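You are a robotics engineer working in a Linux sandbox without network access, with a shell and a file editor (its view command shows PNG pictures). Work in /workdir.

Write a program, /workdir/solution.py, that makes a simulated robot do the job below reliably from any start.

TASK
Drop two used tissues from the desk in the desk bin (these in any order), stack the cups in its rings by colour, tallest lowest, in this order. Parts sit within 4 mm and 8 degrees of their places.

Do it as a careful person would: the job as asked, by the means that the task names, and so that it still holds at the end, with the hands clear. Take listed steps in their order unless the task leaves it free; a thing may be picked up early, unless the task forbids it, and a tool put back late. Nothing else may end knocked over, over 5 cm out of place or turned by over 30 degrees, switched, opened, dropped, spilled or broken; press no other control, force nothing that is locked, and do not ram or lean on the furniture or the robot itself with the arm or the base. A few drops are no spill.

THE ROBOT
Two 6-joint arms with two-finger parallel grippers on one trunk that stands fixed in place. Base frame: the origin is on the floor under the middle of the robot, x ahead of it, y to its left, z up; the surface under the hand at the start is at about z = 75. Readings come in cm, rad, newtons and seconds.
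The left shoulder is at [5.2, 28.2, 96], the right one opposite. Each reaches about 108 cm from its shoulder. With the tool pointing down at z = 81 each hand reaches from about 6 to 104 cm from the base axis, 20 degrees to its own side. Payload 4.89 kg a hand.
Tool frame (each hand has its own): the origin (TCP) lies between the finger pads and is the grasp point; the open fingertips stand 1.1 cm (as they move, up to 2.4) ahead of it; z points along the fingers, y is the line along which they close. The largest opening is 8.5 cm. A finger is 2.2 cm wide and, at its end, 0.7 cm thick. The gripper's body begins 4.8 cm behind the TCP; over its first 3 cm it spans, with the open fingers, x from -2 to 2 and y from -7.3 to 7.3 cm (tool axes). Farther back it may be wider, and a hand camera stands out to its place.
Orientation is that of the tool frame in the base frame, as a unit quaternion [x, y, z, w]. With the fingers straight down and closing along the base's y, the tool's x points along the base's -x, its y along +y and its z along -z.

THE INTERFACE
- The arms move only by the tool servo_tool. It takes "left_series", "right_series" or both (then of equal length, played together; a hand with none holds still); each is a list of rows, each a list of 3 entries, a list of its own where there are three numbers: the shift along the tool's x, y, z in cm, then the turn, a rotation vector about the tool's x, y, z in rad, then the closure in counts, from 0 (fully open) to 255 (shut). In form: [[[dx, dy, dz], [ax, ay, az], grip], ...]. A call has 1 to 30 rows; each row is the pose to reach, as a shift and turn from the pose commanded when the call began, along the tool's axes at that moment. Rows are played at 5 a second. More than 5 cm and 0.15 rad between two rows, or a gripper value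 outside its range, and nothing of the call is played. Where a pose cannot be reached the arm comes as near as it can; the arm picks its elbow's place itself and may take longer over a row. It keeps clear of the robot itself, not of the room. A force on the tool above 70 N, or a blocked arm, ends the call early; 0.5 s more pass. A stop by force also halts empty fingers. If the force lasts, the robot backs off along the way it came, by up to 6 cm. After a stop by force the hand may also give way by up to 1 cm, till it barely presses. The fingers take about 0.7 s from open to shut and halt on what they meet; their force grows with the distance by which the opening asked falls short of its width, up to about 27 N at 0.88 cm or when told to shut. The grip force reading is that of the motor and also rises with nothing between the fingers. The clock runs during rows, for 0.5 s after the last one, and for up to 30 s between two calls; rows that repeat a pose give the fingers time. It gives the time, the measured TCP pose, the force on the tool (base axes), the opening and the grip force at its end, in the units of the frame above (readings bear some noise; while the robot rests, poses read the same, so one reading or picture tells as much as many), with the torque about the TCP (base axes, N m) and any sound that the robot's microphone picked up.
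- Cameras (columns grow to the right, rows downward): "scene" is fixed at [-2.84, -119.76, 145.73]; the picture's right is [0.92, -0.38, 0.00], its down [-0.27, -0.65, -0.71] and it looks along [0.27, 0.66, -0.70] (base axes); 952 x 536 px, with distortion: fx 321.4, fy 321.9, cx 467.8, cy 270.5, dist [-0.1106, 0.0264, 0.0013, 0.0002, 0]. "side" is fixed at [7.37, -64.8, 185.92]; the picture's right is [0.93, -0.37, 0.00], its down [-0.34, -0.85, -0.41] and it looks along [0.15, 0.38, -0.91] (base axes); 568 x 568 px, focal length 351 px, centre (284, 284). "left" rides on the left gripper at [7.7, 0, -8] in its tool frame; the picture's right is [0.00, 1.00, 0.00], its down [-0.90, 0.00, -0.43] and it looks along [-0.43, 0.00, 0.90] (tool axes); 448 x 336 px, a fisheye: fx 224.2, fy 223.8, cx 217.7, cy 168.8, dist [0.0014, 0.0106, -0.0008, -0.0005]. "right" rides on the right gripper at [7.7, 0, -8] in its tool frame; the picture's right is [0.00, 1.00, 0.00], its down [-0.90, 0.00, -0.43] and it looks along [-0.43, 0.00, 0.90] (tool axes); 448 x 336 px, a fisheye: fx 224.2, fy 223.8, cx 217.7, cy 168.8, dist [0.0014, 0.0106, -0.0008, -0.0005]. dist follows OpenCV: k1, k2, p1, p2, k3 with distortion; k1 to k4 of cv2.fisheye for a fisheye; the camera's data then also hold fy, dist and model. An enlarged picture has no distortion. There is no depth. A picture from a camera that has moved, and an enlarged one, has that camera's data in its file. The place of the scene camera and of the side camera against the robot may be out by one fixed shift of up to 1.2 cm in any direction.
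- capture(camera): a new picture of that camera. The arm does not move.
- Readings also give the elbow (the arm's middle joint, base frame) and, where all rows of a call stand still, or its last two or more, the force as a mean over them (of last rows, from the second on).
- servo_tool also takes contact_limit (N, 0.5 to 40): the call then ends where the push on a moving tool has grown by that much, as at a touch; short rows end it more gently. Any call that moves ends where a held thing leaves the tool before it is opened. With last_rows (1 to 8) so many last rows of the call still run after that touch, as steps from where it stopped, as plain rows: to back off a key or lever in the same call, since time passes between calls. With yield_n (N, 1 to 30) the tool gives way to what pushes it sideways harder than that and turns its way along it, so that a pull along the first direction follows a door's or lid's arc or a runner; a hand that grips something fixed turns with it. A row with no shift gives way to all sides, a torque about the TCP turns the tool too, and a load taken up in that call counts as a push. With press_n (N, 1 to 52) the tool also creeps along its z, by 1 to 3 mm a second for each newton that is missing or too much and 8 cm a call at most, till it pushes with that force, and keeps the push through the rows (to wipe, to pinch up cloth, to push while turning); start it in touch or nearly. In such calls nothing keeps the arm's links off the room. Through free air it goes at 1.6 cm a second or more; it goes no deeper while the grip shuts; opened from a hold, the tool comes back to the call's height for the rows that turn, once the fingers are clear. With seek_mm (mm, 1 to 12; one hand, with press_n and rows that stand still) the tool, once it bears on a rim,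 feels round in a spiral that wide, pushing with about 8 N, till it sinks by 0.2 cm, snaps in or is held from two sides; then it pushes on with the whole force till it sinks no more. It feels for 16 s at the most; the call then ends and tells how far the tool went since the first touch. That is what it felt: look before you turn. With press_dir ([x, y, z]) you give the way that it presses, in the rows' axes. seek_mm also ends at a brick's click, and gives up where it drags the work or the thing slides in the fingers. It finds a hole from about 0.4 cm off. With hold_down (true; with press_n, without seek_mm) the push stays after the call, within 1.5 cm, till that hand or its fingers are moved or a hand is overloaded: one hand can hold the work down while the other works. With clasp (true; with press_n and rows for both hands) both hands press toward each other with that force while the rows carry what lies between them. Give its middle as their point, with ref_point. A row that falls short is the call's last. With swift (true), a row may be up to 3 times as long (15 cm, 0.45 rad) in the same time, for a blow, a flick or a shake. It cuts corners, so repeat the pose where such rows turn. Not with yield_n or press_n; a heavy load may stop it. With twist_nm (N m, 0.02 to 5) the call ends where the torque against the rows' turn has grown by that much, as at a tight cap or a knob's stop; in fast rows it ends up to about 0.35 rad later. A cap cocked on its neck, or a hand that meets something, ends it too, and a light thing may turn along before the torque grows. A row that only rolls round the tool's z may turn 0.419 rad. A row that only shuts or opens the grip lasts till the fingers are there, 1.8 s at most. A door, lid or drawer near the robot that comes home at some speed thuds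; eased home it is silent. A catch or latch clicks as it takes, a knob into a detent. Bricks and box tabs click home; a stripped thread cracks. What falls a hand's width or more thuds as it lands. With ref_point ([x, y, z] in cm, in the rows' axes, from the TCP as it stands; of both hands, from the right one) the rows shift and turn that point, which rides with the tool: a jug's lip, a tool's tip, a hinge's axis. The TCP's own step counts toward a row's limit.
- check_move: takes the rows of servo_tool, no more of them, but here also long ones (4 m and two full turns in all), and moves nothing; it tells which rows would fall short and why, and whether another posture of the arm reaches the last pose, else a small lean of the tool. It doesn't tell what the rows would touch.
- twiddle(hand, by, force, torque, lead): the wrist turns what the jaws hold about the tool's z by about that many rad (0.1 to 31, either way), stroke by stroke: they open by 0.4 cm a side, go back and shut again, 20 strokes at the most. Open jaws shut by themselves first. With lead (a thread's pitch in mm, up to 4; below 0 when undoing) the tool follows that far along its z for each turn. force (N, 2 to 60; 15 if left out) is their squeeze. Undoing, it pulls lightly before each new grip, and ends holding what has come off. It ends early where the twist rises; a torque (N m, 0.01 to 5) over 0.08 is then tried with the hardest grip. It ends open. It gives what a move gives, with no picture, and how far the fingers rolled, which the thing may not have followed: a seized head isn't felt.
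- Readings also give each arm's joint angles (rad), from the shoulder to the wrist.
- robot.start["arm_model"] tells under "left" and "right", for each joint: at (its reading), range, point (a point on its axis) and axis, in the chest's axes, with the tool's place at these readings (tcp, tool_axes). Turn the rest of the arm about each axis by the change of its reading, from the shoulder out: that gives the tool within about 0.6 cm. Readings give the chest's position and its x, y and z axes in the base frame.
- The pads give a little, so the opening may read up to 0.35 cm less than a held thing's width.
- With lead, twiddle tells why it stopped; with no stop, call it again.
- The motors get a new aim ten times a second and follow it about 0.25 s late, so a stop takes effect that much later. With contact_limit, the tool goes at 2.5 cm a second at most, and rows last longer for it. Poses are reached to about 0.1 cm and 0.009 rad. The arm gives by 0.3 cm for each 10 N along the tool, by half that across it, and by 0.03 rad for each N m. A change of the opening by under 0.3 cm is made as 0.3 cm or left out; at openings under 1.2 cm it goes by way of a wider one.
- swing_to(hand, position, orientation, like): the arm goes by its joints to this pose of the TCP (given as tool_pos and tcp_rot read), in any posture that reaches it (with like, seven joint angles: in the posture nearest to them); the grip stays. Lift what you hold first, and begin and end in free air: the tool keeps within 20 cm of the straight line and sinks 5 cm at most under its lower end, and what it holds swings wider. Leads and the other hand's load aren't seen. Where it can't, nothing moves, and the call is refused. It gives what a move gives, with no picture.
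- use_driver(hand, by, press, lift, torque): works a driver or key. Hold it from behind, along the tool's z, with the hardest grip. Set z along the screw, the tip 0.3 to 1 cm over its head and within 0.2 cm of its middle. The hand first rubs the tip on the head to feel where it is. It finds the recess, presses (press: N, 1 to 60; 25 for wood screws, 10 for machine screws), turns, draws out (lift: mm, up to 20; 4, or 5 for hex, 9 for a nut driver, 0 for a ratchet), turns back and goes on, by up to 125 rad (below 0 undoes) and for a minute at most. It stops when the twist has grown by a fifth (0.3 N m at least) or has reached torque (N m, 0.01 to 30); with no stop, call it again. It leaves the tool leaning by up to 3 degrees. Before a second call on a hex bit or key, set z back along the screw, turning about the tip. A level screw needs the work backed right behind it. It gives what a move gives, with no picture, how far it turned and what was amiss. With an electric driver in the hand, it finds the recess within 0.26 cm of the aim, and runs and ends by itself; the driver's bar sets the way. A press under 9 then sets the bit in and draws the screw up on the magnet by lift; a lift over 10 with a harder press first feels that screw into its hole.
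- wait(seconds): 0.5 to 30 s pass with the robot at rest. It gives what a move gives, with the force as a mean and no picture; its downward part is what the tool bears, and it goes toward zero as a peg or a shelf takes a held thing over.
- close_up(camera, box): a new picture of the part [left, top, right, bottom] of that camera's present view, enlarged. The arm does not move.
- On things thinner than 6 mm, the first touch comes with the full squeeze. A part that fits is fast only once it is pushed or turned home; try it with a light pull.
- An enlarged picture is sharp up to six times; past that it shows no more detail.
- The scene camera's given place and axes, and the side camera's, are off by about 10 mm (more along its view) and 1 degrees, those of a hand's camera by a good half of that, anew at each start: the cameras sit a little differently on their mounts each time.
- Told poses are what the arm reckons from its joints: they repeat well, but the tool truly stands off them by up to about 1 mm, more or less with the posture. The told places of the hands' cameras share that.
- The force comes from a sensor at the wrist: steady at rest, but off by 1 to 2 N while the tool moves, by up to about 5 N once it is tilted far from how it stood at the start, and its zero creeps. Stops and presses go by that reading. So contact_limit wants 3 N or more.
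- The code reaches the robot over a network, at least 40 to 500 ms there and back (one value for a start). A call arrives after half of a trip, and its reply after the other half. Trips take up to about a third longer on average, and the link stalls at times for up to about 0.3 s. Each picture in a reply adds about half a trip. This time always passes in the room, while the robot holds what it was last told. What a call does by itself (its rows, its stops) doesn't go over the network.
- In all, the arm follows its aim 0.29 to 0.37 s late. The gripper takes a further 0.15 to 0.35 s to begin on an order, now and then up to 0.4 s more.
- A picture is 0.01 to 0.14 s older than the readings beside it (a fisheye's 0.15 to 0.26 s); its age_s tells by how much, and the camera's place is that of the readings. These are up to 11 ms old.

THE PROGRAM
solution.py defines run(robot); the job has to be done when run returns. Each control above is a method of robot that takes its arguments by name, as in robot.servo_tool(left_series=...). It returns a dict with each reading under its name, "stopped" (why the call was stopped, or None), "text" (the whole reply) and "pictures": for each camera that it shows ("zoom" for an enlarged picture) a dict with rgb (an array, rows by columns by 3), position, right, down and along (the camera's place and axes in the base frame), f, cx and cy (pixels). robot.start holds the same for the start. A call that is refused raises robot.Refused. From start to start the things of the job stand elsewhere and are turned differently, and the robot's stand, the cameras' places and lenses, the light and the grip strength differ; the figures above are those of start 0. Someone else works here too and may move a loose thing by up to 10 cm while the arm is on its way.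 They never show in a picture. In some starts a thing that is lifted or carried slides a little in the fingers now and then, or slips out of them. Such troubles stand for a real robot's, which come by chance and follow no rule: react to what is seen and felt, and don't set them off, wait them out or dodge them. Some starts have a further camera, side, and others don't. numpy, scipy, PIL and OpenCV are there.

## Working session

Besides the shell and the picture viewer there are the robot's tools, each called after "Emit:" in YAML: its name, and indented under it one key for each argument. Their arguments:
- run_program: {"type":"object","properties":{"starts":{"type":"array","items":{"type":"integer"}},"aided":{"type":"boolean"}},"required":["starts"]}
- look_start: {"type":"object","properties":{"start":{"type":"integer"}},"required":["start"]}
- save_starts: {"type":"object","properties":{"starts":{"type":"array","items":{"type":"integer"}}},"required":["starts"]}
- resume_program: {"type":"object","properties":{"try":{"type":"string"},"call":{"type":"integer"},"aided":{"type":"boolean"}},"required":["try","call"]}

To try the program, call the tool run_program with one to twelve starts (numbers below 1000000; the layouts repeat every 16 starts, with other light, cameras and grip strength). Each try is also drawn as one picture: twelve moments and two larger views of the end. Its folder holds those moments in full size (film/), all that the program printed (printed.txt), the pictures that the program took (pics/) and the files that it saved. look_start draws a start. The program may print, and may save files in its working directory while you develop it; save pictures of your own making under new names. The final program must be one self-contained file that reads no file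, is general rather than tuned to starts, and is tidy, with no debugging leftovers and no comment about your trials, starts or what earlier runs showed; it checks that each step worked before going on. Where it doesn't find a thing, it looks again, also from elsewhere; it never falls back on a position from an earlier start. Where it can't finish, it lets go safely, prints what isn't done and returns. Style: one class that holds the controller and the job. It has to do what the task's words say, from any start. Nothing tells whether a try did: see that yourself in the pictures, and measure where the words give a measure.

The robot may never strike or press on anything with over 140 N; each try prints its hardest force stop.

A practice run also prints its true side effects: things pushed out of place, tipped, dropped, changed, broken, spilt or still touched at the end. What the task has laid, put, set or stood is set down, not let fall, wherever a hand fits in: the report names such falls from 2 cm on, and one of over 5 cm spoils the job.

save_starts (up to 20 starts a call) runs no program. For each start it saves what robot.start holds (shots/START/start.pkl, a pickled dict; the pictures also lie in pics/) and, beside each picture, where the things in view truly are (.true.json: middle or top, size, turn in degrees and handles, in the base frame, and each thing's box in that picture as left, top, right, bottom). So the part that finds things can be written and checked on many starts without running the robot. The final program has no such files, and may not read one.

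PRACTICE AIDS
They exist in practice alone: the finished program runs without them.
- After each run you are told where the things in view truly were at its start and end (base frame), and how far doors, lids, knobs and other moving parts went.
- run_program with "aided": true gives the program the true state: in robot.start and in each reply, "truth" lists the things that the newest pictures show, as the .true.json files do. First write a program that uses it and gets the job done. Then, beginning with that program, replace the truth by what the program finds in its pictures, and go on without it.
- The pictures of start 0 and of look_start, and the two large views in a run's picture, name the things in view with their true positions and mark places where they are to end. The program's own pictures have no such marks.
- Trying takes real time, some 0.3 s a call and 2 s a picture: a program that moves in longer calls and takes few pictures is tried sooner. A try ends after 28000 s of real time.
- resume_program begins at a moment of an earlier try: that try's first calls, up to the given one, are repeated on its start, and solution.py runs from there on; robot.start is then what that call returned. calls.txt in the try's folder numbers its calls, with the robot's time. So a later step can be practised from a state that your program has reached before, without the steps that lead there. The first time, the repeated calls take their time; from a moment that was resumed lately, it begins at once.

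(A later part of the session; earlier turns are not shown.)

View /workdir/dev/o.png

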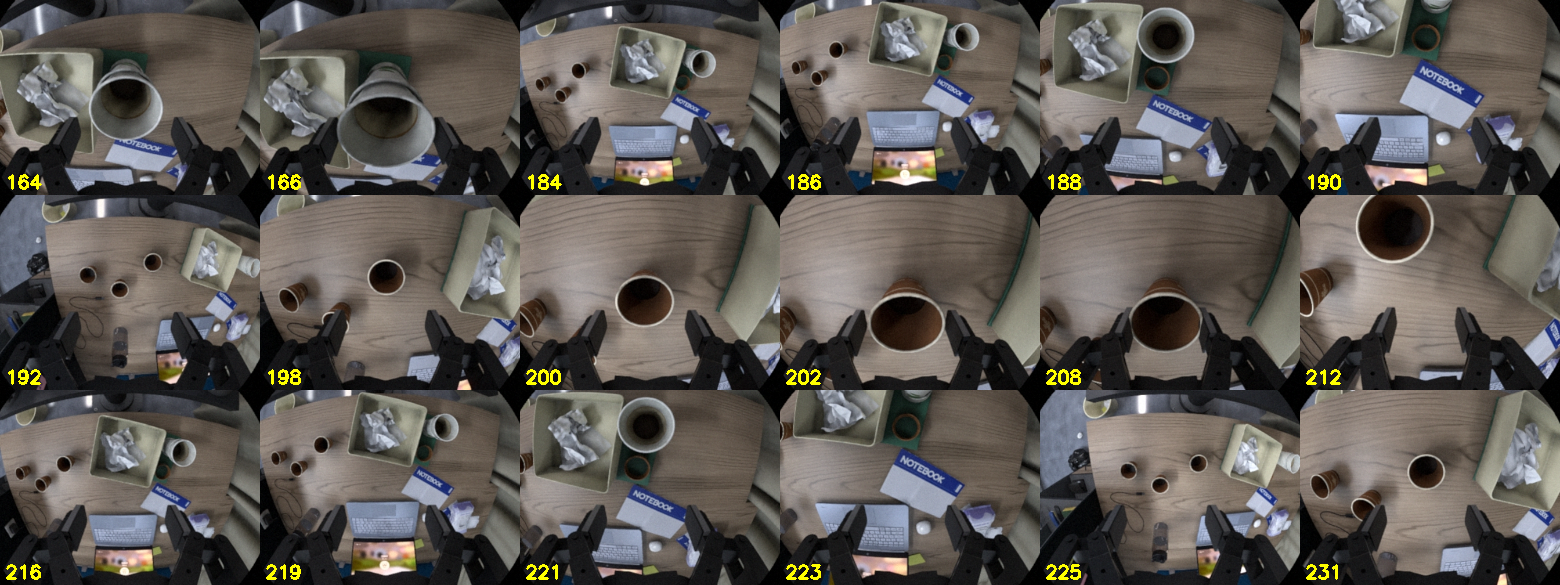

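Emit:
run_program:
  starts: [122,123,124,125,1306,2411,3724,4957,51230,60015,777003,912345]

```text
start 122: the program ran to its end; ended at 473 s after 279 calls; force stops 0; side effects: none; picture: runs/054_start122/film.png
truly, at the start (base frame, cm): used tissue middle [39.0, 49.4, 76.1], its own corners [[33.3, 53.0, 79.3], [32.9, 42.5, 75.2], [46.3, 43.8, 78.4], [46.3, 57.1, 75.0]], 75% lying open; desk bin middle [43.4, 5.1, 79.8], turned -174.0 degrees; used tissue middle [37.9, 31.3, 76.1], its own corners [[29.7, 39.1, 75.0], [33.8, 29.2, 77.0], [44.5, 24.6, 78.5], [42.5, 34.7, 78.3]], 69% lying open; tall used paper cup middle [51.4, -16.6, 80.8], turned 45.0 degrees; short used paper cup middle [33.0, -28.5, 79.8], turned 92.0 degrees; used coffee cup middle [38.1, -12.7, 78.0], turned -87.0 degrees; used coffee cup middle [52.1, -29.7, 78.0], turned -87.0 degrees; used coffee cup middle [44.1, -39.8, 78.0], turned -60.0 degrees; bottle cap middle [75.5, -28.7, 94.0], turned -90.0 degrees; large notebook cover middle [62.5, 25.4, 75.5], turned to -0.0 degrees (shut 0.0, open 175.0); wipes lid middle [77.2, 52.0, 82.5], turned to 170.0 degrees (shut 0.0, open 150.0); wet wipe middle [77.8, 46.1, 80.4], its own corners [[71.5, 41.7, 80.3], [70.7, 48.7, 80.7], [84.2, 50.1, 80.7], [84.9, 43.1, 80.3]], 36% lying open; drinking bottle middle [75.5, -28.5, 84.5], turned -90.0 degrees; earbud case lid middle [76.4, 28.0, 77.1], turned to -0.0 degrees (shut 0.0, open 105.0); wet wipes pack middle [77.8, 46.2, 78.5], turned -84.0 degrees; sticky note middle [65.0, -58.9, 106.0], turned -180.0 degrees
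truly, at the end (base frame, cm): used tissue middle [46.7, 4.3, 77.2], its own corners [[37.9, 9.4, 76.4], [42.3, 3.3, 77.6], [51.6, 0.5, 79.5], [52.2, 5.9, 77.7]], 47% lying open; desk bin middle [43.4, 5.1, 79.8], turned -174.0 degrees; used tissue middle [47.9, 7.3, 78.5], its own corners [[42.0, 6.3, 79.8], [44.4, 1.5, 79.0], [54.8, 5.1, 81.6], [53.1, 14.0, 76.5]], 44% lying open; tall used paper cup middle [32.9, -1.2, 81.6], turned 44.0 degrees; short used paper cup middle [33.0, -1.2, 85.2], turned 112.0 degrees; used coffee cup middle [32.1, 8.8, 79.0], turned -135.0 degrees; used coffee cup middle [32.1, 8.8, 81.2], turned -45.0 degrees; used coffee cup middle [32.1, 8.7, 83.4], turned -90.0 degrees
truly, parts that move: large notebook cover turns from 0 (shut) to 175 (open) degrees: -0 at the start, -0 to -0 on the way, -0 at the end; wipes lid turns from 0 (shut) to 150 (open) degrees: 170 at the start, 170 to 170 on the way, 170 at the end; earbud case lid turns from 0 (shut) to 105 (open) degrees: -0 at the start, -0 to -0 on the way, -0 at the end; small notebook cover turns from 0 (shut) to 175 (open) degrees: -0 at the start, -0 to -0 on the way, -0 at the end; click pad slides from 0 (shut) to 1 (open) mm: -0 at the start, -0 to -0 on the way, -0 at the end; ctrl key slides from 0 (shut) to 1 (open) mm: -0 at the start, -0 to -0 on the way, -0 at the end; fn key slides from 0 (shut) to 1 (open) mm: -0 at the start, -0 to -0 on the way, -0 at the end; space key slides from 0 (shut) to 1 (open) mm: -0 at the start, -0 to -0 on the way, -0 at the end
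Setback: a tissue is no longer where it was.
Done.

start 123: the program ran to its end; ended at 394 s after 237 calls; force stops 0; side effects: none; picture: runs/054_start123/film.png
truly, at the start (base frame, cm): used tissue middle [49.0, 39.4, 76.1], its own corners [[43.3, 43.0, 79.3], [43.0, 32.5, 75.2], [56.3, 33.8, 78.4], [56.3, 47.1, 75.0]], 75% lying open; desk bin middle [48.5, 0.3, 79.6], turned -92.0 degrees; used tissue middle [47.6, 22.3, 76.7], its own corners [[39.4, 29.7, 75.0], [43.0, 20.9, 77.2], [53.2, 15.5, 78.1], [51.9, 25.0, 78.3]], 61% lying open; tall used paper cup middle [62.6, -23.8, 80.8], turned -161.0 degrees; short used paper cup middle [42.2, -40.4, 79.8], turned -174.0 degrees; used coffee cup middle [45.3, -29.0, 78.0], turned -112.0 degrees; used coffee cup middle [57.2, -37.5, 78.0], turned -107.0 degrees; used coffee cup middle [53.9, -52.6, 78.0], turned -108.0 degrees; bottle cap middle [85.5, -38.7, 94.0], turned -90.0 degrees; drinking bottle middle [85.5, -38.5, 84.5], turned -90.0 degrees; charging plug middle [66.5, -46.9, 75.4], turned 90.0 degrees; large notebook middle [72.5, 17.1, 75.2], turned -118.0 degrees; large notebook cover middle [73.7, 17.3, 75.5], turned to -0.0 degrees (shut 0.0, open 175.0)
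truly, at the end (base frame, cm): used tissue middle [47.7, 2.4, 77.1], its own corners [[38.7, -0.4, 76.3], [46.4, 1.6, 77.0], [58.2, 3.6, 78.3], [48.2, 4.6, 76.8]], 46% lying open; desk bin middle [48.5, 0.3, 79.6], turned -92.0 degrees; used tissue middle [47.9, 6.0, 78.3], its own corners [[43.1, 8.1, 81.4], [45.6, 0.6, 81.6], [55.2, 1.7, 80.0], [54.8, 12.2, 76.2]], 51% lying open; tall used paper cup middle [52.9, -10.8, 81.6], turned -103.0 degrees; short used paper cup middle [52.9, -10.8, 85.1], turned -170.0 degrees; used coffee cup middle [43.2, -10.4, 78.8], turned -173.0 degrees; used coffee cup middle [43.2, -10.4, 81.0], turned -60.0 degrees; used coffee cup middle [43.2, -10.4, 83.1], turned -60.0 degrees
truly, parts that move: large notebook cover turns from 0 (shut) to 175 (open) degrees: -0 at the start, -0 to -0 on the way, -0 at the end; earbud case lid turns from 0 (shut) to 105 (open) degrees: -0 at the start, -0 to -0 on the way, -0 at the end; small notebook cover turns from 0 (shut) to 175 (open) degrees: -0 at the start, -0 to -0 on the way, -0 at the end; ctrl key slides from 0 (shut) to 1 (open) mm: -0 at the start, -0 to -0 on the way, -0 at the end; fn key slides from 0 (shut) to 1 (open) mm: -0 at the start, -0 to -0 on the way, -0 at the end; click pad slides from 0 (shut) to 1 (open) mm: -0 at the start, -0 to -0 on the way, -0 at the end; alt key slides from 0 (shut) to 1 (open) mm: -0 at the start, -0 to -0 on the way, -0 at the end; lock key slides from 0 (shut) to 1 (open) mm: -0 at the start, -0 to -0 on the way, -0 at the end
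Setback: the tall cup slipped out of the fingers.
Done.

start 124: the program ran to its end; ended at 482 s after 226 calls; force stops 0; side effects: none; picture: runs/054_start124/film.png
truly, at the start (base frame, cm): used tissue middle [39.0, 49.4, 76.1], its own corners [[33.3, 53.0, 79.3], [33.0, 42.5, 75.2], [46.3, 43.8, 78.4], [46.3, 57.1, 75.0]], 75% lying open; desk bin middle [37.4, 4.2, 79.6], turned 101.0 degrees; used tissue middle [37.9, 31.3, 76.1], its own corners [[29.7, 39.1, 75.0], [33.8, 29.2, 77.0], [44.5, 24.6, 78.5], [42.5, 34.7, 78.3]], 69% lying open; tall used paper cup middle [47.8, -19.1, 80.8], turned -100.0 degrees; short used paper cup middle [30.8, -27.6, 79.8], turned -108.0 degrees; used coffee cup middle [36.3, -18.0, 78.0], turned -89.0 degrees; used coffee cup middle [52.0, -29.4, 78.0], turned -67.0 degrees; used coffee cup middle [43.2, -37.9, 78.0], turned -90.0 degrees; bottle cap middle [75.5, -28.7, 94.0], turned -90.0 degrees; large notebook middle [62.5, 27.1, 75.2], turned -118.0 degrees; large notebook cover middle [63.7, 27.3, 75.5], turned to -0.0 degrees (shut 0.0, open 175.0); earbud case lid middle [76.4, 28.0, 77.1], turned to -0.0 degrees (shut 0.0, open 105.0); earbud case middle [76.5, 28.0, 75.7], turned -78.0 degrees; ctrl key middle [76.8, 20.1, 76.6], slid to -0.0 (shut 0.0, open 0.1); drinking bottle middle [75.5, -28.5, 84.5], turned -90.0 degrees; shift key middle [78.6, 19.2, 76.6], slid to -0.0 (shut 0.0, open 0.1)
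truly, at the end (base frame, cm): used tissue middle [37.4, -1.6, 77.2], its own corners [[28.7, 4.0, 76.5], [33.6, -3.2, 77.0], [42.4, -6.5, 78.8], [42.1, 0.7, 77.4]], 49% lying open; desk bin middle [37.4, 4.2, 79.6], turned 101.0 degrees; used tissue middle [39.1, 1.5, 78.7], its own corners [[33.8, -0.2, 79.8], [36.6, -4.8, 78.4], [44.8, 2.1, 82.2], [43.8, 8.1, 76.2]], 40% lying open; tall used paper cup middle [30.3, 14.0, 81.6], turned -152.0 degrees; short used paper cup middle [30.3, 14.0, 85.2], turned -107.0 degrees; used coffee cup middle [40.4, 15.9, 78.8], turned -94.0 degrees; used coffee cup middle [40.4, 15.9, 81.0], turned -4.0 degrees; used coffee cup middle [40.4, 15.9, 83.2], turned -26.0 degrees; large notebook middle [62.5, 27.1, 75.2], turned -118.0 degrees
truly, parts that move: large notebook cover turns from 0 (shut) to 175 (open) degrees: -0 at the start, -0 to -0 on the way, -0 at the end; earbud case lid turns from 0 (shut) to 105 (open) degrees: -0 at the start, -0 to -0 on the way, -0 at the end; ctrl key slides from 0 (shut) to 1 (open) mm: -0 at the start, -0 to -0 on the way, -0 at the end; shift key slides from 0 (shut) to 1 (open) mm: -0 at the start, -0 to -0 on the way, -0 at the end; click pad slides from 0 (shut) to 1 (open) mm: -0 at the start, -0 to -0 on the way, -0 at the end; small notebook cover turns from 0 (shut) to 175 (open) degrees: -0 at the start, -0 to -0 on the way, -0 at the end; fn key slides from 0 (shut) to 1 (open) mm: -0 at the start, -0 to -0 on the way, -0 at the end; back arrow key slides from 0 (shut) to 1 (open) mm: -0 at the start, -0 to -0 on the way, -0 at the end
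Done.

start 125: the program ran to its end; ended at 689 s after 324 calls; force stops 0; side effects: none; picture: runs/054_start125/film.png
truly, at the start (base frame, cm): used tissue middle [37.9, 36.3, 76.1], its own corners [[29.7, 44.1, 75.0], [33.8, 34.2, 77.0], [44.5, 29.6, 78.5], [42.5, 39.7, 78.3]], 69% lying open; desk bin middle [48.7, 12.9, 79.9], turned 13.0 degrees; used tissue middle [39.0, 54.4, 76.1], its own corners [[33.3, 58.0, 79.3], [32.9, 47.5, 75.2], [46.3, 48.8, 78.4], [46.3, 62.1, 75.0]], 75% lying open; tall used paper cup middle [47.5, -8.0, 80.8], turned 76.0 degrees; short used paper cup middle [36.2, -23.7, 79.8], turned 169.0 degrees; used coffee cup middle [35.6, -8.6, 78.0], turned -85.0 degrees; used coffee cup middle [51.7, -23.7, 78.0], turned -67.0 degrees; used coffee cup middle [40.9, -34.5, 78.0], turned -79.0 degrees; bottle cap middle [75.5, -23.7, 94.0], turned -90.0 degrees; wipes lid middle [77.2, 57.0, 82.5], turned to 170.0 degrees (shut 0.0, open 150.0); wet wipe middle [77.8, 51.1, 80.4], its own corners [[71.5, 46.7, 80.3], [70.7, 53.7, 80.7], [84.2, 55.1, 80.7], [84.9, 48.1, 80.3]], 36% lying open; drinking bottle middle [75.5, -23.5, 84.5], turned -90.0 degrees; wet wipes pack middle [77.8, 51.2, 78.5], turned -84.0 degrees; large notebook cover middle [63.0, 31.7, 75.7], turned to 1.1 degrees (shut 0.0, open 175.0); large notebook middle [61.8, 31.5, 75.3], turned -115.0 degrees; small notebook cover middle [76.3, 48.3, 75.4], turned to -0.0 degrees (shut 0.0, open 175.0)
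truly, at the end (base frame, cm): used tissue middle [43.2, 10.8, 77.3], its own corners [[33.7, 15.1, 76.2], [39.0, 9.3, 76.5], [45.8, 6.9, 78.6], [48.2, 12.6, 77.8]], 45% lying open; desk bin middle [48.7, 12.9, 79.9], turned 13.0 degrees; used tissue middle [44.0, 13.6, 78.6], its own corners [[38.2, 14.1, 79.9], [40.7, 8.2, 78.5], [48.0, 13.0, 82.6], [49.5, 19.2, 76.7]], 38% lying open; tall used paper cup middle [58.3, 20.1, 81.9], turned 80.0 degrees; short used paper cup middle [58.2, 20.0, 85.6], turned 170.0 degrees; used coffee cup middle [60.8, 10.5, 79.2], turned -110.0 degrees; used coffee cup middle [60.7, 10.5, 81.4], turned 2.0 degrees; used coffee cup middle [60.7, 10.5, 83.6], turned -110.0 degrees; click pad middle [71.8, 12.4, 76.6], slid to -0.0 (shut 0.0, open 0.1); laptop lid middle [94.2, 12.0, 86.5], turned to 115.5 degrees (shut 0.0, open 115.0); space key middle [76.9, 12.5, 76.6], slid to -0.0 (shut 0.0, open 0.1); second alt key middle [77.0, 5.7, 76.6], slid to -0.0 (shut 0.0, open 0.1); letter m key middle [78.7, 9.9, 76.6], slid to -0.0 (shut 0.0, open 0.1); letter n key middle [78.7, 11.8, 76.6], slid to -0.0 (shut 0.0, open 0.1); comma key middle [78.8, 8.0, 76.6], slid to -0.0 (shut 0.0, open 0.1); back arrow key middle [77.0, 3.7, 76.6], slid to -0.0 (shut 0.0, open 0.1)
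truly, parts that move: wipes lid turns from 0 (shut) to 150 (open) degrees: 170 at the start, 170 to 170 on the way, 170 at the end; large notebook cover turns from 0 (shut) to 175 (open) degrees: 1.1 at the start, 1 to 1.1 on the way, 1.1 at the end; small notebook cover turns from 0 (shut) to 175 (open) degrees: -0 at the start, -0 to -0 on the way, -0 at the end; click pad slides from 0 (shut) to 1 (open) mm: -0 at the start, -0 to -0 on the way, -0 at the end; earbud case lid turns from 0 (shut) to 105 (open) degrees: -0 at the start, -0 to -0 on the way, -0 at the end; ctrl key slides from 0 (shut) to 1 (open) mm: -0 at the start, -0 to -0 on the way, -0 at the end; space key slides from 0 (shut) to 1 (open) mm: -0 at the start, -0 to -0 on the way, -0 at the end; second alt key slides from 0 (shut) to 1 (open) mm: -0 at the start, -0 to -0 on the way, -0 at the end
Setback: the coffee cup slipped out of the fingers.
Done.

start 1306: the program ran to its end; ended at 389 s after 221 calls; force stops 0; side effects: none; picture: runs/054_start1306/film.png
truly, at the start (base frame, cm): used tissue middle [39.0, 49.4, 76.1], its own corners [[33.3, 53.0, 79.3], [33.0, 42.5, 75.2], [46.3, 43.8, 78.4], [46.3, 57.1, 75.0]], 75% lying open; desk bin middle [43.4, 5.1, 79.8], turned -174.0 degrees; used tissue middle [37.9, 31.3, 76.1], its own corners [[29.7, 39.1, 75.0], [33.8, 29.2, 77.0], [44.5, 24.6, 78.5], [42.5, 34.7, 78.3]], 69% lying open; tall used paper cup middle [51.4, -16.6, 80.8], turned 45.0 degrees; short used paper cup middle [33.0, -28.5, 79.8], turned 92.0 degrees; used coffee cup middle [38.1, -12.8, 78.0], turned -87.0 degrees; used coffee cup middle [52.1, -29.8, 78.0], turned -87.0 degrees; used coffee cup middle [44.0, -39.8, 78.0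], turned -60.0 degrees; bottle cap middle [75.5, -28.7, 94.0], turned -90.0 degrees; drinking bottle middle [75.5, -28.5, 84.5], turned -90.0 degrees; charging plug middle [56.5, -36.9, 75.4], turned 90.0 degrees; sticky note middle [65.0, -59.0, 106.0], turned 180.0 degrees; large notebook cover middle [62.5, 25.4, 75.5], turned to -0.0 degrees (shut 0.0, open 175.0)
truly, at the end (base frame, cm): used tissue middle [46.7, 3.5, 77.8], its own corners [[39.7, 10.0, 76.4], [42.3, 0.2, 78.2], [50.5, 0.9, 76.9], [52.1, 2.8, 79.1]], 35% lying open; desk bin middle [43.4, 5.1, 79.8], turned -174.0 degrees; used tissue middle [47.8, 7.3, 78.8], its own corners [[42.3, 7.5, 81.0], [43.5, 1.4, 81.4], [56.6, 3.9, 80.4], [53.1, 13.6, 76.5]], 50% lying open; tall used paper cup middle [33.1, -1.2, 81.6], turned 44.0 degrees; short used paper cup middle [33.1, -1.3, 85.3], turned 89.0 degrees; used coffee cup middle [32.1, 8.9, 79.0], turned -70.0 degrees; used coffee cup middle [32.1, 8.9, 81.4], turned -45.0 degrees; used coffee cup middle [32.1, 8.9, 83.6], turned -90.0 degrees
truly, parts that move: large notebook cover turns from 0 (shut) to 175 (open) degrees: -0 at the start, -0 to -0 on the way, -0 at the end; click pad slides from 0 (shut) to 1 (open) mm: -0 at the start, -0 to -0 on the way, -0 at the end; earbud case lid turns from 0 (shut) to 105 (open) degrees: -0 at the start, -0 to -0 on the way, -0 at the end; small notebook cover turns from 0 (shut) to 175 (open) degrees: -0 at the start, -0 to -0 on the way, -0 at the end; ctrl key slides from 0 (shut) to 1 (open) mm: -0 at the start, -0 to -0 on the way, -0 at the end; fn key slides from 0 (shut) to 1 (open) mm: -0 at the start, -0 to -0 on the way, -0 at the end; space key slides from 0 (shut) to 1 (open)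 mm: -0 at the start, -0 to -0 on the way, -0 at the end; down arrow key slides from 0 (shut) to 1 (open) mm: -0 at the start, -0 to -0 on the way, -0 at the end
Done.

start 2411: the program ran to its end; ended at 415 s after 219 calls; force stops 0; side effects: none; picture: runs/054_start2411/film.png
truly, at the start (base frame, cm): used tissue middle [49.0, 39.4, 76.1], its own corners [[43.3, 43.0, 79.3], [42.9, 32.5, 75.2], [56.3, 33.8, 78.4], [56.3, 47.1, 75.0]], 75% lying open; desk bin middle [48.5, 0.3, 79.6], turned -92.0 degrees; used tissue middle [47.6, 22.3, 76.7], its own corners [[39.4, 29.7, 75.0], [43.0, 20.9, 77.2], [53.2, 15.5, 78.1], [51.9, 25.0, 78.3]], 61% lying open; tall used paper cup middle [62.6, -23.8, 80.8], turned -161.0 degrees; short used paper cup middle [42.2, -40.4, 79.8], turned -174.0 degrees; used coffee cup middle [45.3, -29.0, 78.0], turned -112.0 degrees; used coffee cup middle [57.2, -37.5, 78.0], turned -107.0 degrees; used coffee cup middle [53.9, -52.6, 78.0], turned -108.0 degrees; bottle cap middle [85.5, -38.7, 94.0], turned -90.0 degrees; large notebook middle [72.4, 17.2, 75.2], turned -118.0 degrees; large notebook cover middle [73.7, 17.3, 75.5], turned to -0.0 degrees (shut 0.0, open 175.0)
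truly, at the end (base frame, cm): used tissue middle [48.8, 3.1, 77.3], its own corners [[38.8, 1.2, 77.2], [47.6, 2.0, 77.7], [57.8, 4.2, 79.4], [49.8, 4.7, 77.4]], 42% lying open; desk bin middle [48.5, 0.3, 79.6], turned -92.0 degrees; used tissue middle [47.9, 6.7, 78.6], its own corners [[42.7, 8.1, 80.6], [43.9, 1.6, 80.3], [54.5, 2.1, 80.7], [53.1, 12.6, 76.2]], 44% lying open; tall used paper cup middle [52.9, -10.9, 81.6], turned -102.0 degrees; short used paper cup middle [52.9, -10.9, 85.2], turned -169.0 degrees; used coffee cup middle [43.0, -10.5, 78.8], turned -171.0 degrees; used coffee cup middle [43.0, -10.5, 81.0], turned -59.0 degrees; used coffee cup middle [43.0, -10.5, 83.3], turned -59.0 degrees
truly, parts that move: large notebook cover turns from 0 (shut) to 175 (open) degrees: -0 at the start, -0 to -0 on the way, -0 at the end; earbud case lid turns from 0 (shut) to 105 (open) degrees: -0 at the start, -0 to -0 on the way, -0 at the end; small notebook cover turns from 0 (shut) to 175 (open) degrees: -0 at the start, -0 to -0 on the way, -0 at the end; ctrl key slides from 0 (shut) to 1 (open) mm: -0 at the start, -0 to -0 on the way, -0 at the end; fn key slides from 0 (shut) to 1 (open) mm: -0 at the start, -0 to -0 on the way, -0 at the end; click pad slides from 0 (shut) to 1 (open) mm: -0 at the start, -0 to -0 on the way, -0 at the end; alt key slides from 0 (shut) to 1 (open) mm: -0 at the start, -0 to -0 on the way, -0 at the end; lock key slides from 0 (shut) to 1 (open) mm: -0 at the start, -0 to -0 on the way, -0 at the end
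Done.

start 3724: the program ran to its end; ended at 488 s after 245 calls; force stops 0; side effects: none; picture: runs/054_start3724/film.png
truly, at the start (base frame, cm): used tissue middle [39.0, 49.4, 76.1], its own corners [[33.3, 53.0, 79.3], [32.9, 42.5, 75.2], [46.3, 43.8, 78.4], [46.3, 57.1, 75.0]], 75% lying open; desk bin middle [37.4, 4.2, 79.6], turned 101.0 degrees; used tissue middle [37.9, 31.3, 76.1], its own corners [[29.7, 39.1, 75.0], [33.8, 29.2, 77.0], [44.5, 24.6, 78.5], [42.5, 34.7, 78.3]], 69% lying open; tall used paper cup middle [47.8, -19.1, 80.8], turned -100.0 degrees; short used paper cup middle [30.8, -27.6, 79.8], turned -108.0 degrees; used coffee cup middle [36.3, -18.0, 78.0], turned -89.0 degrees; used coffee cup middle [52.0, -29.4, 78.0], turned -67.0 degrees; used coffee cup middle [43.2, -37.9, 78.0], turned -90.0 degrees; bottle cap middle [75.5, -28.7, 94.0], turned -90.0 degrees; wipes lid middle [77.2, 52.0, 82.5], turned to 170.0 degrees (shut 0.0, open 150.0); wet wipe middle [77.8, 46.1, 80.4], its own corners [[71.5, 41.7, 80.3], [70.7, 48.7, 80.7], [84.2, 50.1, 80.7], [84.9, 43.1, 80.3]], 36% lying open; large notebook cover middle [63.7, 27.3, 75.5], turned to -0.0 degrees (shut 0.0, open 175.0); large notebook middle [62.4, 27.2, 75.2], turned -118.0 degrees; wet wipes pack middle [77.8, 46.2, 78.5], turned -84.0 degrees; drinking bottle middle [75.5, -28.5, 84.5], turned -90.0 degrees; earbud case lid middle [76.4, 28.0, 77.1], turned to -0.0 degrees (shut 0.0, open 105.0)
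truly, at the end (base frame, cm): used tissue middle [36.9, -1.9, 77.2], its own corners [[28.3, 3.8, 76.2], [32.3, -2.2, 77.9], [39.3, -7.9, 78.0], [42.4, -0.5, 77.4]], 46% lying open; desk bin middle [37.4, 4.2, 79.6], turned 101.0 degrees; used tissue middle [37.2, 1.4, 78.4], its own corners [[31.8, 0.2, 80.3], [34.1, -5.1, 78.8], [44.5, -0.7, 81.3], [42.0, 8.1, 76.2]], 47% lying open; tall used paper cup middle [30.2, 14.1, 81.6], turned -152.0 degrees; short used paper cup middle [30.2, 14.1, 85.3], turned -107.0 degrees; used coffee cup middle [40.3, 15.9, 78.8], turned -96.0 degrees; used coffee cup middle [40.3, 15.9, 81.0], turned -6.0 degrees; used coffee cup middle [40.3, 15.9, 83.4], turned -115.0 degrees; large notebook middle [62.4, 27.2, 75.2], turned -118.0 degrees; large notebook cover middle [63.7, 27.3, 75.5], turned to -0.0 degrees (shut 0.0, open 175.0)
truly, parts that move: wipes lid turns from 0 (shut) to 150 (open) degrees: 170 at the start, 170 to 170 on the way, 170 at the end; large notebook cover turns from 0 (shut) to 175 (open) degrees: -0 at the start, -0 to -0 on the way, -0 at the end; earbud case lid turns from 0 (shut) to 105 (open) degrees: -0 at the start, -0 to -0 on the way, -0 at the end; small notebook cover turns from 0 (shut) to 175 (open) degrees: -0 at the start, -0 to -0 on the way, -0 at the end; ctrl key slides from 0 (shut) to 1 (open) mm: -0 at the start, -0 to -0 on the way, -0 at the end; click pad slides from 0 (shut) to 1 (open) mm: -0 at the start, -0 to -0 on the way, -0 at the end; fn key slides from 0 (shut) to 1 (open) mm: -0 at the start, -0 to -0 on the way, -0 at the end; space key slides from 0 (shut) to 1 (open) mm: -0 at the start, -0 to -0 on the way, -0 at the end
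Done.

start 4957: the program ran to its end; ended at 439 s after 248 calls; force stops 0; side effects: none; picture: runs/054_start4957/film.png
truly, at the start (base frame, cm): used tissue middle [37.9, 36.3, 76.1], its own corners [[29.7, 44.1, 75.0], [33.8, 34.2, 77.0], [44.5, 29.6, 78.5], [42.5, 39.7, 78.3]], 69% lying open; desk bin middle [48.7, 12.9, 79.9], turned 13.0 degrees; used tissue middle [39.0, 54.4, 76.1], its own corners [[33.3, 58.0, 79.3], [32.9, 47.5, 75.2], [46.3, 48.8, 78.4], [46.3, 62.1, 75.0]], 75% lying open; tall used paper cup middle [47.5, -8.0, 80.8], turned 76.0 degrees; short used paper cup middle [36.2, -23.7, 79.8], turned 169.0 degrees; used coffee cup middle [35.6, -8.6, 78.0], turned -85.0 degrees; used coffee cup middle [51.7, -23.7, 78.0], turned -67.0 degrees; used coffee cup middle [40.9, -34.5, 78.0], turned -79.0 degrees; bottle cap middle [75.5, -23.7, 94.0], turned -90.0 degrees; drinking bottle middle [75.5, -23.5, 84.5], turned -90.0 degrees; wipes lid middle [77.2, 57.0, 82.5], turned to 170.0 degrees (shut 0.0, open 150.0); wet wipe middle [77.8, 51.1, 80.4], its own corners [[71.5, 46.7, 80.3], [70.7, 53.7, 80.7], [84.2, 55.1, 80.7], [84.9, 48.1, 80.3]], 36% lying open; wet wipes pack middle [77.8, 51.2, 78.5], turned -84.0 degrees; charging plug middle [56.5, -31.9, 75.4], turned 90.0 degrees; down arrow key middle [77.1, -0.1, 76.6], slid to -0.0 (shut 0.0, open 0.1); back arrow key middle [77.0, 3.7, 76.6], slid to -0.0 (shut 0.0, open 0.1)
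truly, at the end (base frame, cm): used tissue middle [43.1, 10.8, 77.2], its own corners [[34.3, 15.7, 76.2], [38.9, 9.4, 76.5], [49.2, 6.7, 80.2], [48.1, 13.3, 77.8]], 47% lying open; desk bin middle [48.7, 12.9, 79.9], turned 13.0 degrees; used tissue middle [44.3, 13.8, 78.9], its own corners [[38.0, 12.3, 79.2], [41.7, 7.6, 78.7], [51.5, 12.6, 81.4], [49.5, 20.3, 76.5]], 42% lying open; tall used paper cup middle [58.4, 20.4, 81.9], turned 80.0 degrees; short used paper cup middle [58.3, 20.4, 85.6], turned 170.0 degrees; used coffee cup middle [60.7, 10.5, 79.2], turned -93.0 degrees; used coffee cup middle [60.6, 10.5, 81.4], turned -3.0 degrees; used coffee cup middle [60.6, 10.4, 83.6], turned -26.0 degrees; click pad middle [71.8, 12.4, 76.6], slid to -0.0 (shut 0.0, open 0.1); laptop lid middle [94.2, 12.0, 86.5], turned to 115.5 degrees (shut 0.0, open 115.0); space key middle [76.9, 12.5, 76.6], slid to -0.0 (shut 0.0, open 0.1); letter n key middle [78.7, 11.8, 76.6], slid to -0.0 (shut 0.0, open 0.1); comma key middle [78.8, 8.0, 76.6], slid to -0.0 (shut 0.0, open 0.1); letter b key middle [78.7, 13.7, 76.6], slid to -0.0 (shut 0.0, open 0.1); back arrow key middle [77.0, 3.7, 76.6], slid to -0.0 (shut 0.0, open 0.1); full stop key middle [78.8, 6.1, 76.6], slid to -0.0 (shut 0.0, open 0.1)
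truly, parts that move: wipes lid turns from 0 (shut) to 150 (open) degrees: 170 at the start, 170 to 170 on the way, 170 at the end; down arrow key slides from 0 (shut) to 1 (open) mm: -0 at the start, -0 to -0 on the way, -0 at the end; back arrow key slides from 0 (shut) to 1 (open) mm: -0 at the start, -0 to -0 on the way, -0 at the end; small notebook cover turns from 0 (shut) to 175 (open) degrees: -0 at the start, -0 to -0 on the way, -0 at the end; large notebook cover turns from 0 (shut) to 175 (open) degrees: 1.1 at the start, 1 to 1.1 on the way, 1.1 at the end; click pad slides from 0 (shut) to 1 (open) mm: -0 at the start, -0 to -0 on the way, -0 at the end; earbud case lid turns from 0 (shut) to 105 (open) degrees: -0 at the start, -0 to -0 on the way, -0 at the end; ctrl key slides from 0 (shut) to 1 (open) mm: -0 at the start, -0 to -0 on the way, -0 at the end
Done.

start 51230: the program ran to its end; ended at 528 s after 274 calls; force stops 0; side effects: none; picture: runs/054_start51230/film.png
truly, at the start (base frame, cm): used tissue middle [38.1, 32.2, 77.1], its own corners [[29.5, 39.0, 75.0], [34.5, 30.9, 77.7], [44.6, 25.1, 79.4], [43.2, 36.0, 79.2]], 61% lying open; desk bin middle [38.9, 12.7, 79.6], turned 77.0 degrees; used tissue middle [39.0, 49.4, 76.1], its own corners [[33.3, 53.0, 79.3], [33.0, 42.5, 75.2], [46.3, 43.8, 78.4], [46.3, 57.1, 75.0]], 75% lying open; tall used paper cup middle [50.4, -16.8, 80.8], turned 104.0 degrees; short used paper cup middle [39.0, -27.6, 79.8], turned 59.0 degrees; used coffee cup middle [40.0, -16.7, 78.0], turned -57.0 degrees; used coffee cup middle [50.2, -28.1, 78.0], turned -106.0 degrees; used coffee cup middle [44.5, -39.5, 78.0], turned -85.0 degrees; bottle cap middle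 [75.5, -28.7, 94.0], turned -90.0 degrees; drinking bottle middle [75.5, -28.5, 84.5], turned -90.0 degrees; click pad middle [71.8, 7.3, 76.6], slid to -0.0 (shut 0.0, open 0.1); second shift key middle [78.9, -4.0, 76.6], slid to -0.0 (shut 0.0, open 0.1); large notebook middle [62.5, 27.1, 75.2], turned -118.0 degrees; large notebook cover middle [63.7, 27.3, 75.5], turned to -0.0 degrees (shut 0.0, open 175.0); enter key middle [80.6, -4.4, 76.6], slid to -0.0 (shut 0.0, open 0.1); space key middle [76.9, 7.5, 76.6], slid to -0.0 (shut 0.0, open 0.1)
truly, at the end (base frame, cm): used tissue middle [37.8, 6.7, 77.8], its own corners [[42.1, 13.3, 76.2], [37.0, 8.1, 77.7], [33.2, 1.7, 80.1], [41.5, 1.6, 79.3]], 40% lying open; desk bin middle [38.9, 12.7, 79.6], turned 77.0 degrees; used tissue middle [37.9, 10.8, 79.4], its own corners [[33.2, 13.2, 81.5], [34.5, 5.0, 80.8], [44.5, 9.5, 82.9], [43.0, 16.2, 76.2]], 39% lying open; tall used paper cup middle [36.6, 24.7, 81.6], turned 164.0 degrees; short used paper cup middle [36.6, 24.7, 85.2], turned 74.0 degrees; used coffee cup middle [46.3, 22.3, 78.8], turned -128.0 degrees; used coffee cup middle [46.3, 22.3, 81.1], turned -61.0 degrees; used coffee cup middle [46.3, 22.3, 83.3], turned -35.0 degrees; large notebook middle [62.5, 27.1, 75.2], turned -118.0 degrees; large notebook cover middle [63.7, 27.3, 75.5], turned to -0.0 degrees (shut 0.0, open 175.0)
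truly, parts that move: click pad slides from 0 (shut) to 1 (open) mm: -0 at the start, -0 to -0 on the way, -0 at the end; second shift key slides from 0 (shut) to 1 (open) mm: -0 at the start, -0 to -0 on the way, -0 at the end; large notebook cover turns from 0 (shut) to 175 (open) degrees: -0 at the start, -0 to -0 on the way, -0 at the end; enter key slides from 0 (shut) to 1 (open) mm: -0 at the start, -0 to -0 on the way, -0 at the end; space key slides from 0 (shut) to 1 (open) mm: -0 at the start, -0 to -0 on the way, -0 at the end; earbud case lid turns from 0 (shut) to 105 (open) degrees: -0 at the start, -0 to -0 on the way, -0 at the end; small notebook cover turns from 0 (shut) to 175 (open) degrees: -0 at the start, -0 to -0 on the way, -0 at the end; ctrl key slides from 0 (shut) to 1 (open) mm: -0 at the start, -0 to -0 on the way, -0 at the end
Done.

start 60015: the program ran to its end; ended at 532 s after 344 calls; force stops 0; side effects: none; picture: runs/054_start60015/film.png
truly, at the start (base frame, cm): used tissue middle [37.9, 36.3, 76.1], its own corners [[29.7, 44.1, 75.0], [33.8, 34.2, 77.0], [44.5, 29.6, 78.5], [42.5, 39.7, 78.3]], 69% lying open; desk bin middle [36.6, 12.4, 79.6], turned -99.0 degrees; used tissue middle [39.0, 54.4, 76.1], its own corners [[33.3, 58.0, 79.3], [33.0, 47.5, 75.2], [46.3, 48.8, 78.4], [46.3, 62.1, 75.0]], 75% lying open; tall used paper cup middle [51.9, -10.3, 80.8], turned -2.0 degrees; short used paper cup middle [32.5, -23.1, 79.8], turned 142.0 degrees; used coffee cup middle [37.0, -9.6, 78.0], turned -98.0 degrees; used coffee cup middle [52.8, -21.6, 78.0], turned -69.0 degrees; used coffee cup middle [44.4, -34.6, 78.0], turned -84.0 degrees; bottle cap middle [75.5, -23.7, 94.0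], turned -90.0 degrees; drinking bottle middle [75.5, -23.5, 84.5], turned -90.0 degrees; forward arrow key middle [77.1, -2.0, 76.6], slid to -0.0 (shut 0.0, open 0.1); down arrow key middle [77.1, -0.1, 76.6], slid to -0.0 (shut 0.0, open 0.1); up arrow key middle [77.1, 1.7, 76.6], slid to -0.0 (shut 0.0, open 0.1); back arrow key middle [77.0, 3.7, 76.6], slid to -0.0 (shut 0.0, open 0.1); end key middle [78.9, -2.1, 76.6], slid to -0.0 (shut 0.0, open 0.1); second shift key middle [78.9, 1.0, 76.6], slid to -0.0 (shut 0.0, open 0.1)
truly, at the end (base frame, cm): used tissue middle [36.7, 16.1, 77.1], its own corners [[27.2, 15.1, 76.2], [35.5, 12.8, 77.7], [45.7, 17.5, 79.8], [37.8, 20.6, 77.3]], 57% lying open; desk bin middle [36.6, 12.4, 79.6], turned -99.0 degrees; used tissue middle [37.9, 19.0, 78.4], its own corners [[31.4, 18.0, 79.2], [34.1, 12.7, 78.2], [44.9, 18.2, 81.2], [42.7, 25.9, 76.2]], 45% lying open; tall used paper cup middle [39.8, 0.8, 81.6], turned 83.0 degrees; short used paper cup middle [39.8, 0.8, 85.2], turned 151.0 degrees; used coffee cup middle [29.9, 2.1, 78.8], turned -79.0 degrees; used coffee cup middle [29.9, 2.1, 81.0], turned -12.0 degrees; used coffee cup middle [29.9, 2.1, 83.3], turned -14.0 degrees
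truly, parts that move: forward arrow key slides from 0 (shut) to 1 (open) mm: -0 at the start, -0 to -0 on the way, -0 at the end; down arrow key slides from 0 (shut) to 1 (open) mm: -0 at the start, -0 to -0 on the way, -0 at the end; up arrow key slides from 0 (shut) to 1 (open) mm: -0 at the start, -0 to -0 on the way, -0 at the end; back arrow key slides from 0 (shut) to 1 (open) mm: -0 at the start, -0 to -0 on the way, -0 at the end; end key slides from 0 (shut) to 1 (open) mm: -0 at the start, -0 to -0 on the way, -0 at the end; second shift key slides from 0 (shut) to 1 (open) mm: -0 at the start, -0 to -0 on the way, -0 at the end; large notebook cover turns from 0 (shut) to 175 (open) degrees: -0 at the start, -0 to -0 on the way, -0 at the end; earbud case lid turns from 0 (shut) to 105 (open) degrees: -0 at the start, -0 to -0 on the way, -0 at the end
Setback: the tall cup slipped out of the fingers.
Done.

start 777003: the program ran to its end; ended at 746 s after 380 calls; force stops 0; side effects: none; picture: runs/054_start777003/film.png
truly, at the start (base frame, cm): used tissue middle [49.0, 39.4, 76.1], its own corners [[43.3, 43.0, 79.3], [42.9, 32.5, 75.2], [56.3, 33.8, 78.4], [56.3, 47.1, 75.0]], 75% lying open; desk bin middle [48.5, 0.3, 79.6], turned -92.0 degrees; used tissue middle [47.6, 22.3, 76.7], its own corners [[39.4, 29.7, 75.0], [43.0, 20.9, 77.2], [53.2, 15.5, 78.1], [51.9, 25.0, 78.3]], 61% lying open; tall used paper cup middle [62.6, -23.8, 80.8], turned -161.0 degrees; short used paper cup middle [42.2, -40.4, 79.8], turned -174.0 degrees; used coffee cup middle [45.3, -29.0, 78.0], turned -112.0 degrees; used coffee cup middle [57.2, -37.5, 78.0], turned -107.0 degrees; used coffee cup middle [53.9, -52.6, 78.0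], turned -108.0 degrees; large notebook middle [72.4, 17.2, 75.2], turned -118.0 degrees; large notebook cover middle [73.7, 17.3, 75.5], turned to -0.0 degrees (shut 0.0, open 175.0); bottle cap middle [85.5, -38.7, 94.0], turned -90.0 degrees; wipes lid middle [87.2, 42.0, 82.5], turned to 170.0 degrees (shut 0.0, open 150.0); wet wipe middle [87.8, 36.1, 80.4], its own corners [[81.5, 31.7, 80.3], [80.7, 38.7, 80.7], [94.2, 40.1, 80.7], [94.9, 33.1, 80.3]], 36% lying open
truly, at the end (base frame, cm): used tissue middle [49.4, 3.1, 77.4], its own corners [[51.7, 10.7, 76.2], [47.5, 5.9, 77.7], [45.6, -0.8, 79.8], [53.1, -0.7, 77.5]], 35% lying open; desk bin middle [48.5, 0.3, 79.6], turned -92.0 degrees; used tissue middle [47.8, 6.5, 78.9], its own corners [[43.2, 6.7, 81.0], [44.2, 0.7, 80.0], [52.1, 6.4, 83.0], [52.6, 13.1, 76.2]], 42% lying open; tall used paper cup middle [53.1, -10.8, 81.6], turned -97.0 degrees; short used paper cup middle [53.1, -10.8, 85.2], turned -142.0 degrees; used coffee cup middle [43.0, -10.5, 78.8], turned -173.0 degrees; used coffee cup middle [43.0, -10.5, 81.0], turned -151.0 degrees; used coffee cup middle [43.0, -10.5, 83.2], turned -61.0 degrees
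truly, parts that move: large notebook cover turns from 0 (shut) to 175 (open) degrees: -0 at the start, -0 to -0 on the way, -0 at the end; wipes lid turns from 0 (shut) to 150 (open) degrees: 170 at the start, 170 to 170 on the way, 170 at the end; earbud case lid turns from 0 (shut) to 105 (open) degrees: -0 at the start, -0 to -0 on the way, -0 at the end; small notebook cover turns from 0 (shut) to 175 (open) degrees: -0 at the start, -0 to -0 on the way, -0 at the end; ctrl key slides from 0 (shut) to 1 (open) mm: -0 at the start, -0 to -0 on the way, -0 at the end; fn key slides from 0 (shut) to 1 (open) mm: -0 at the start, -0 to -0 on the way, -0 at the end; click pad slides from 0 (shut) to 1 (open) mm: -0 at the start, -0 to -0 on the way, -0 at the end; alt key slides from 0 (shut) to 1 (open) mm: -0 at the start, -0 to -0 on the way, -0 at the end
Setback: the fingers do not come to rest on the short cup.
Done.

start 912345: the program ran to its end; ended at 382 s after 219 calls; force stops 0; side effects: none; picture: runs/054_start912345/film.png
truly, at the start (base frame, cm): used tissue middle [37.9, 31.3, 76.1], its own corners [[29.7, 39.1, 75.0], [33.8, 29.2, 77.0], [44.5, 24.6, 78.5], [42.5, 34.7, 78.3]], 69% lying open; desk bin middle [44.5, 5.2, 79.8], turned 23.0 degrees; used tissue middle [39.0, 49.4, 76.1], its own corners [[33.3, 53.0, 79.3], [33.0, 42.5, 75.2], [46.3, 43.8, 78.4], [46.3, 57.1, 75.0]], 75% lying open; tall used paper cup middle [46.6, -16.7, 80.8], turned 10.0 degrees; short used paper cup middle [30.9, -30.9, 79.8], turned 77.0 degrees; used coffee cup middle [36.6, -15.5, 78.0], turned -106.0 degrees; used coffee cup middle [47.7, -26.7, 78.0], turned -106.0 degrees; used coffee cup middle [40.3, -41.1, 78.0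], turned -87.0 degrees; bottle cap middle [75.5, -28.7, 94.0], turned -90.0 degrees; drinking bottle middle [75.5, -28.5, 84.5], turned -90.0 degrees; large notebook cover middle [57.4, 29.1, 75.5], turned to -0.0 degrees (shut 0.0, open 175.0); large notebook middle [56.1, 28.8, 75.2], turned -111.0 degrees; forward arrow key middle [77.1, -7.0, 76.6], slid to -0.0 (shut 0.0, open 0.1); down arrow key middle [77.1, -5.1, 76.6], slid to -0.0 (shut 0.0, open 0.1); up arrow key middle [77.1, -3.3, 76.6], slid to -0.0 (shut 0.0, open 0.1); second shift key middle [78.9, -4.0, 76.6], slid to -0.0 (shut 0.0, open 0.1)
truly, at the end (base frame, cm): used tissue middle [39.5, 1.0, 77.8], its own corners [[31.3, 6.9, 76.3], [35.3, -2.8, 77.6], [43.4, -1.0, 76.5], [44.3, 0.9, 79.5]], 36% lying open; desk bin middle [44.5, 5.2, 79.8], turned 23.0 degrees; used tissue middle [40.1, 5.7, 78.3], its own corners [[35.8, 6.2, 80.7], [36.1, 0.1, 79.9], [43.1, 5.7, 83.0], [45.4, 11.3, 76.4]], 38% lying open; tall used paper cup middle [52.6, 14.2, 81.8], turned 13.0 degrees; short used paper cup middle [52.6, 14.1, 85.4], turned 80.0 degrees; used coffee cup middle [56.4, 5.0, 79.0], turned -79.0 degrees; used coffee cup middle [56.4, 5.0, 81.2], turned -124.0 degrees; used coffee cup middle [56.4, 4.9, 83.4], turned -102.0 degrees; click pad middle [71.8, 7.3, 76.6], slid to -0.0 (shut 0.0, open 0.1); bottle cap middle [75.5, -28.7, 94.0], turned -90.0 degrees; space key middle [76.9, 7.5, 76.6], slid to -0.0 (shut 0.0, open 0.1); back arrow key middle [77.0, -1.3, 76.6], slid to -0.0 (shut 0.0, open 0.1); laptop lid middle [94.2, 7.0, 86.5], turned to 115.5 degrees (shut 0.0, open 115.0); letter b key middle [78.7, 8.7, 76.6], slid to -0.0 (shut 0.0, open 0.1); full stop key middle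 [78.8, 1.1, 76.6], slid to -0.0 (shut 0.0, open 0.1); laptop middle [78.3, 6.8, 75.9], turned -89.0 degrees
truly, parts that move: large notebook cover turns from 0 (shut) to 175 (open) degrees: -0 at the start, -0 to -0 on the way, -0 at the end; forward arrow key slides from 0 (shut) to 1 (open) mm: -0 at the start, -0 to -0 on the way, -0 at the end; down arrow key slides from 0 (shut) to 1 (open) mm: -0 at the start, -0 to -0 on the way, -0 at the end; up arrow key slides from 0 (shut) to 1 (open) mm: -0 at the start, -0 to -0 on the way, -0 at the end; second shift key slides from 0 (shut) to 1 (open) mm: -0 at the start, -0 to -0 on the way, -0 at the end; earbud case lid turns from 0 (shut) to 105 (open) degrees: -0 at the start, -0 to -0 on the way, -0 at the end; wipes lid turns from 0 (shut) to 150 (open) degrees: 170 at the start, 170 to 170 on the way, 170 at the end; small notebook cover turns from 0 (shut) to 175 (open) degrees: -0 at the start, -0 to -0 on the way, -0 at the end
Done.
```

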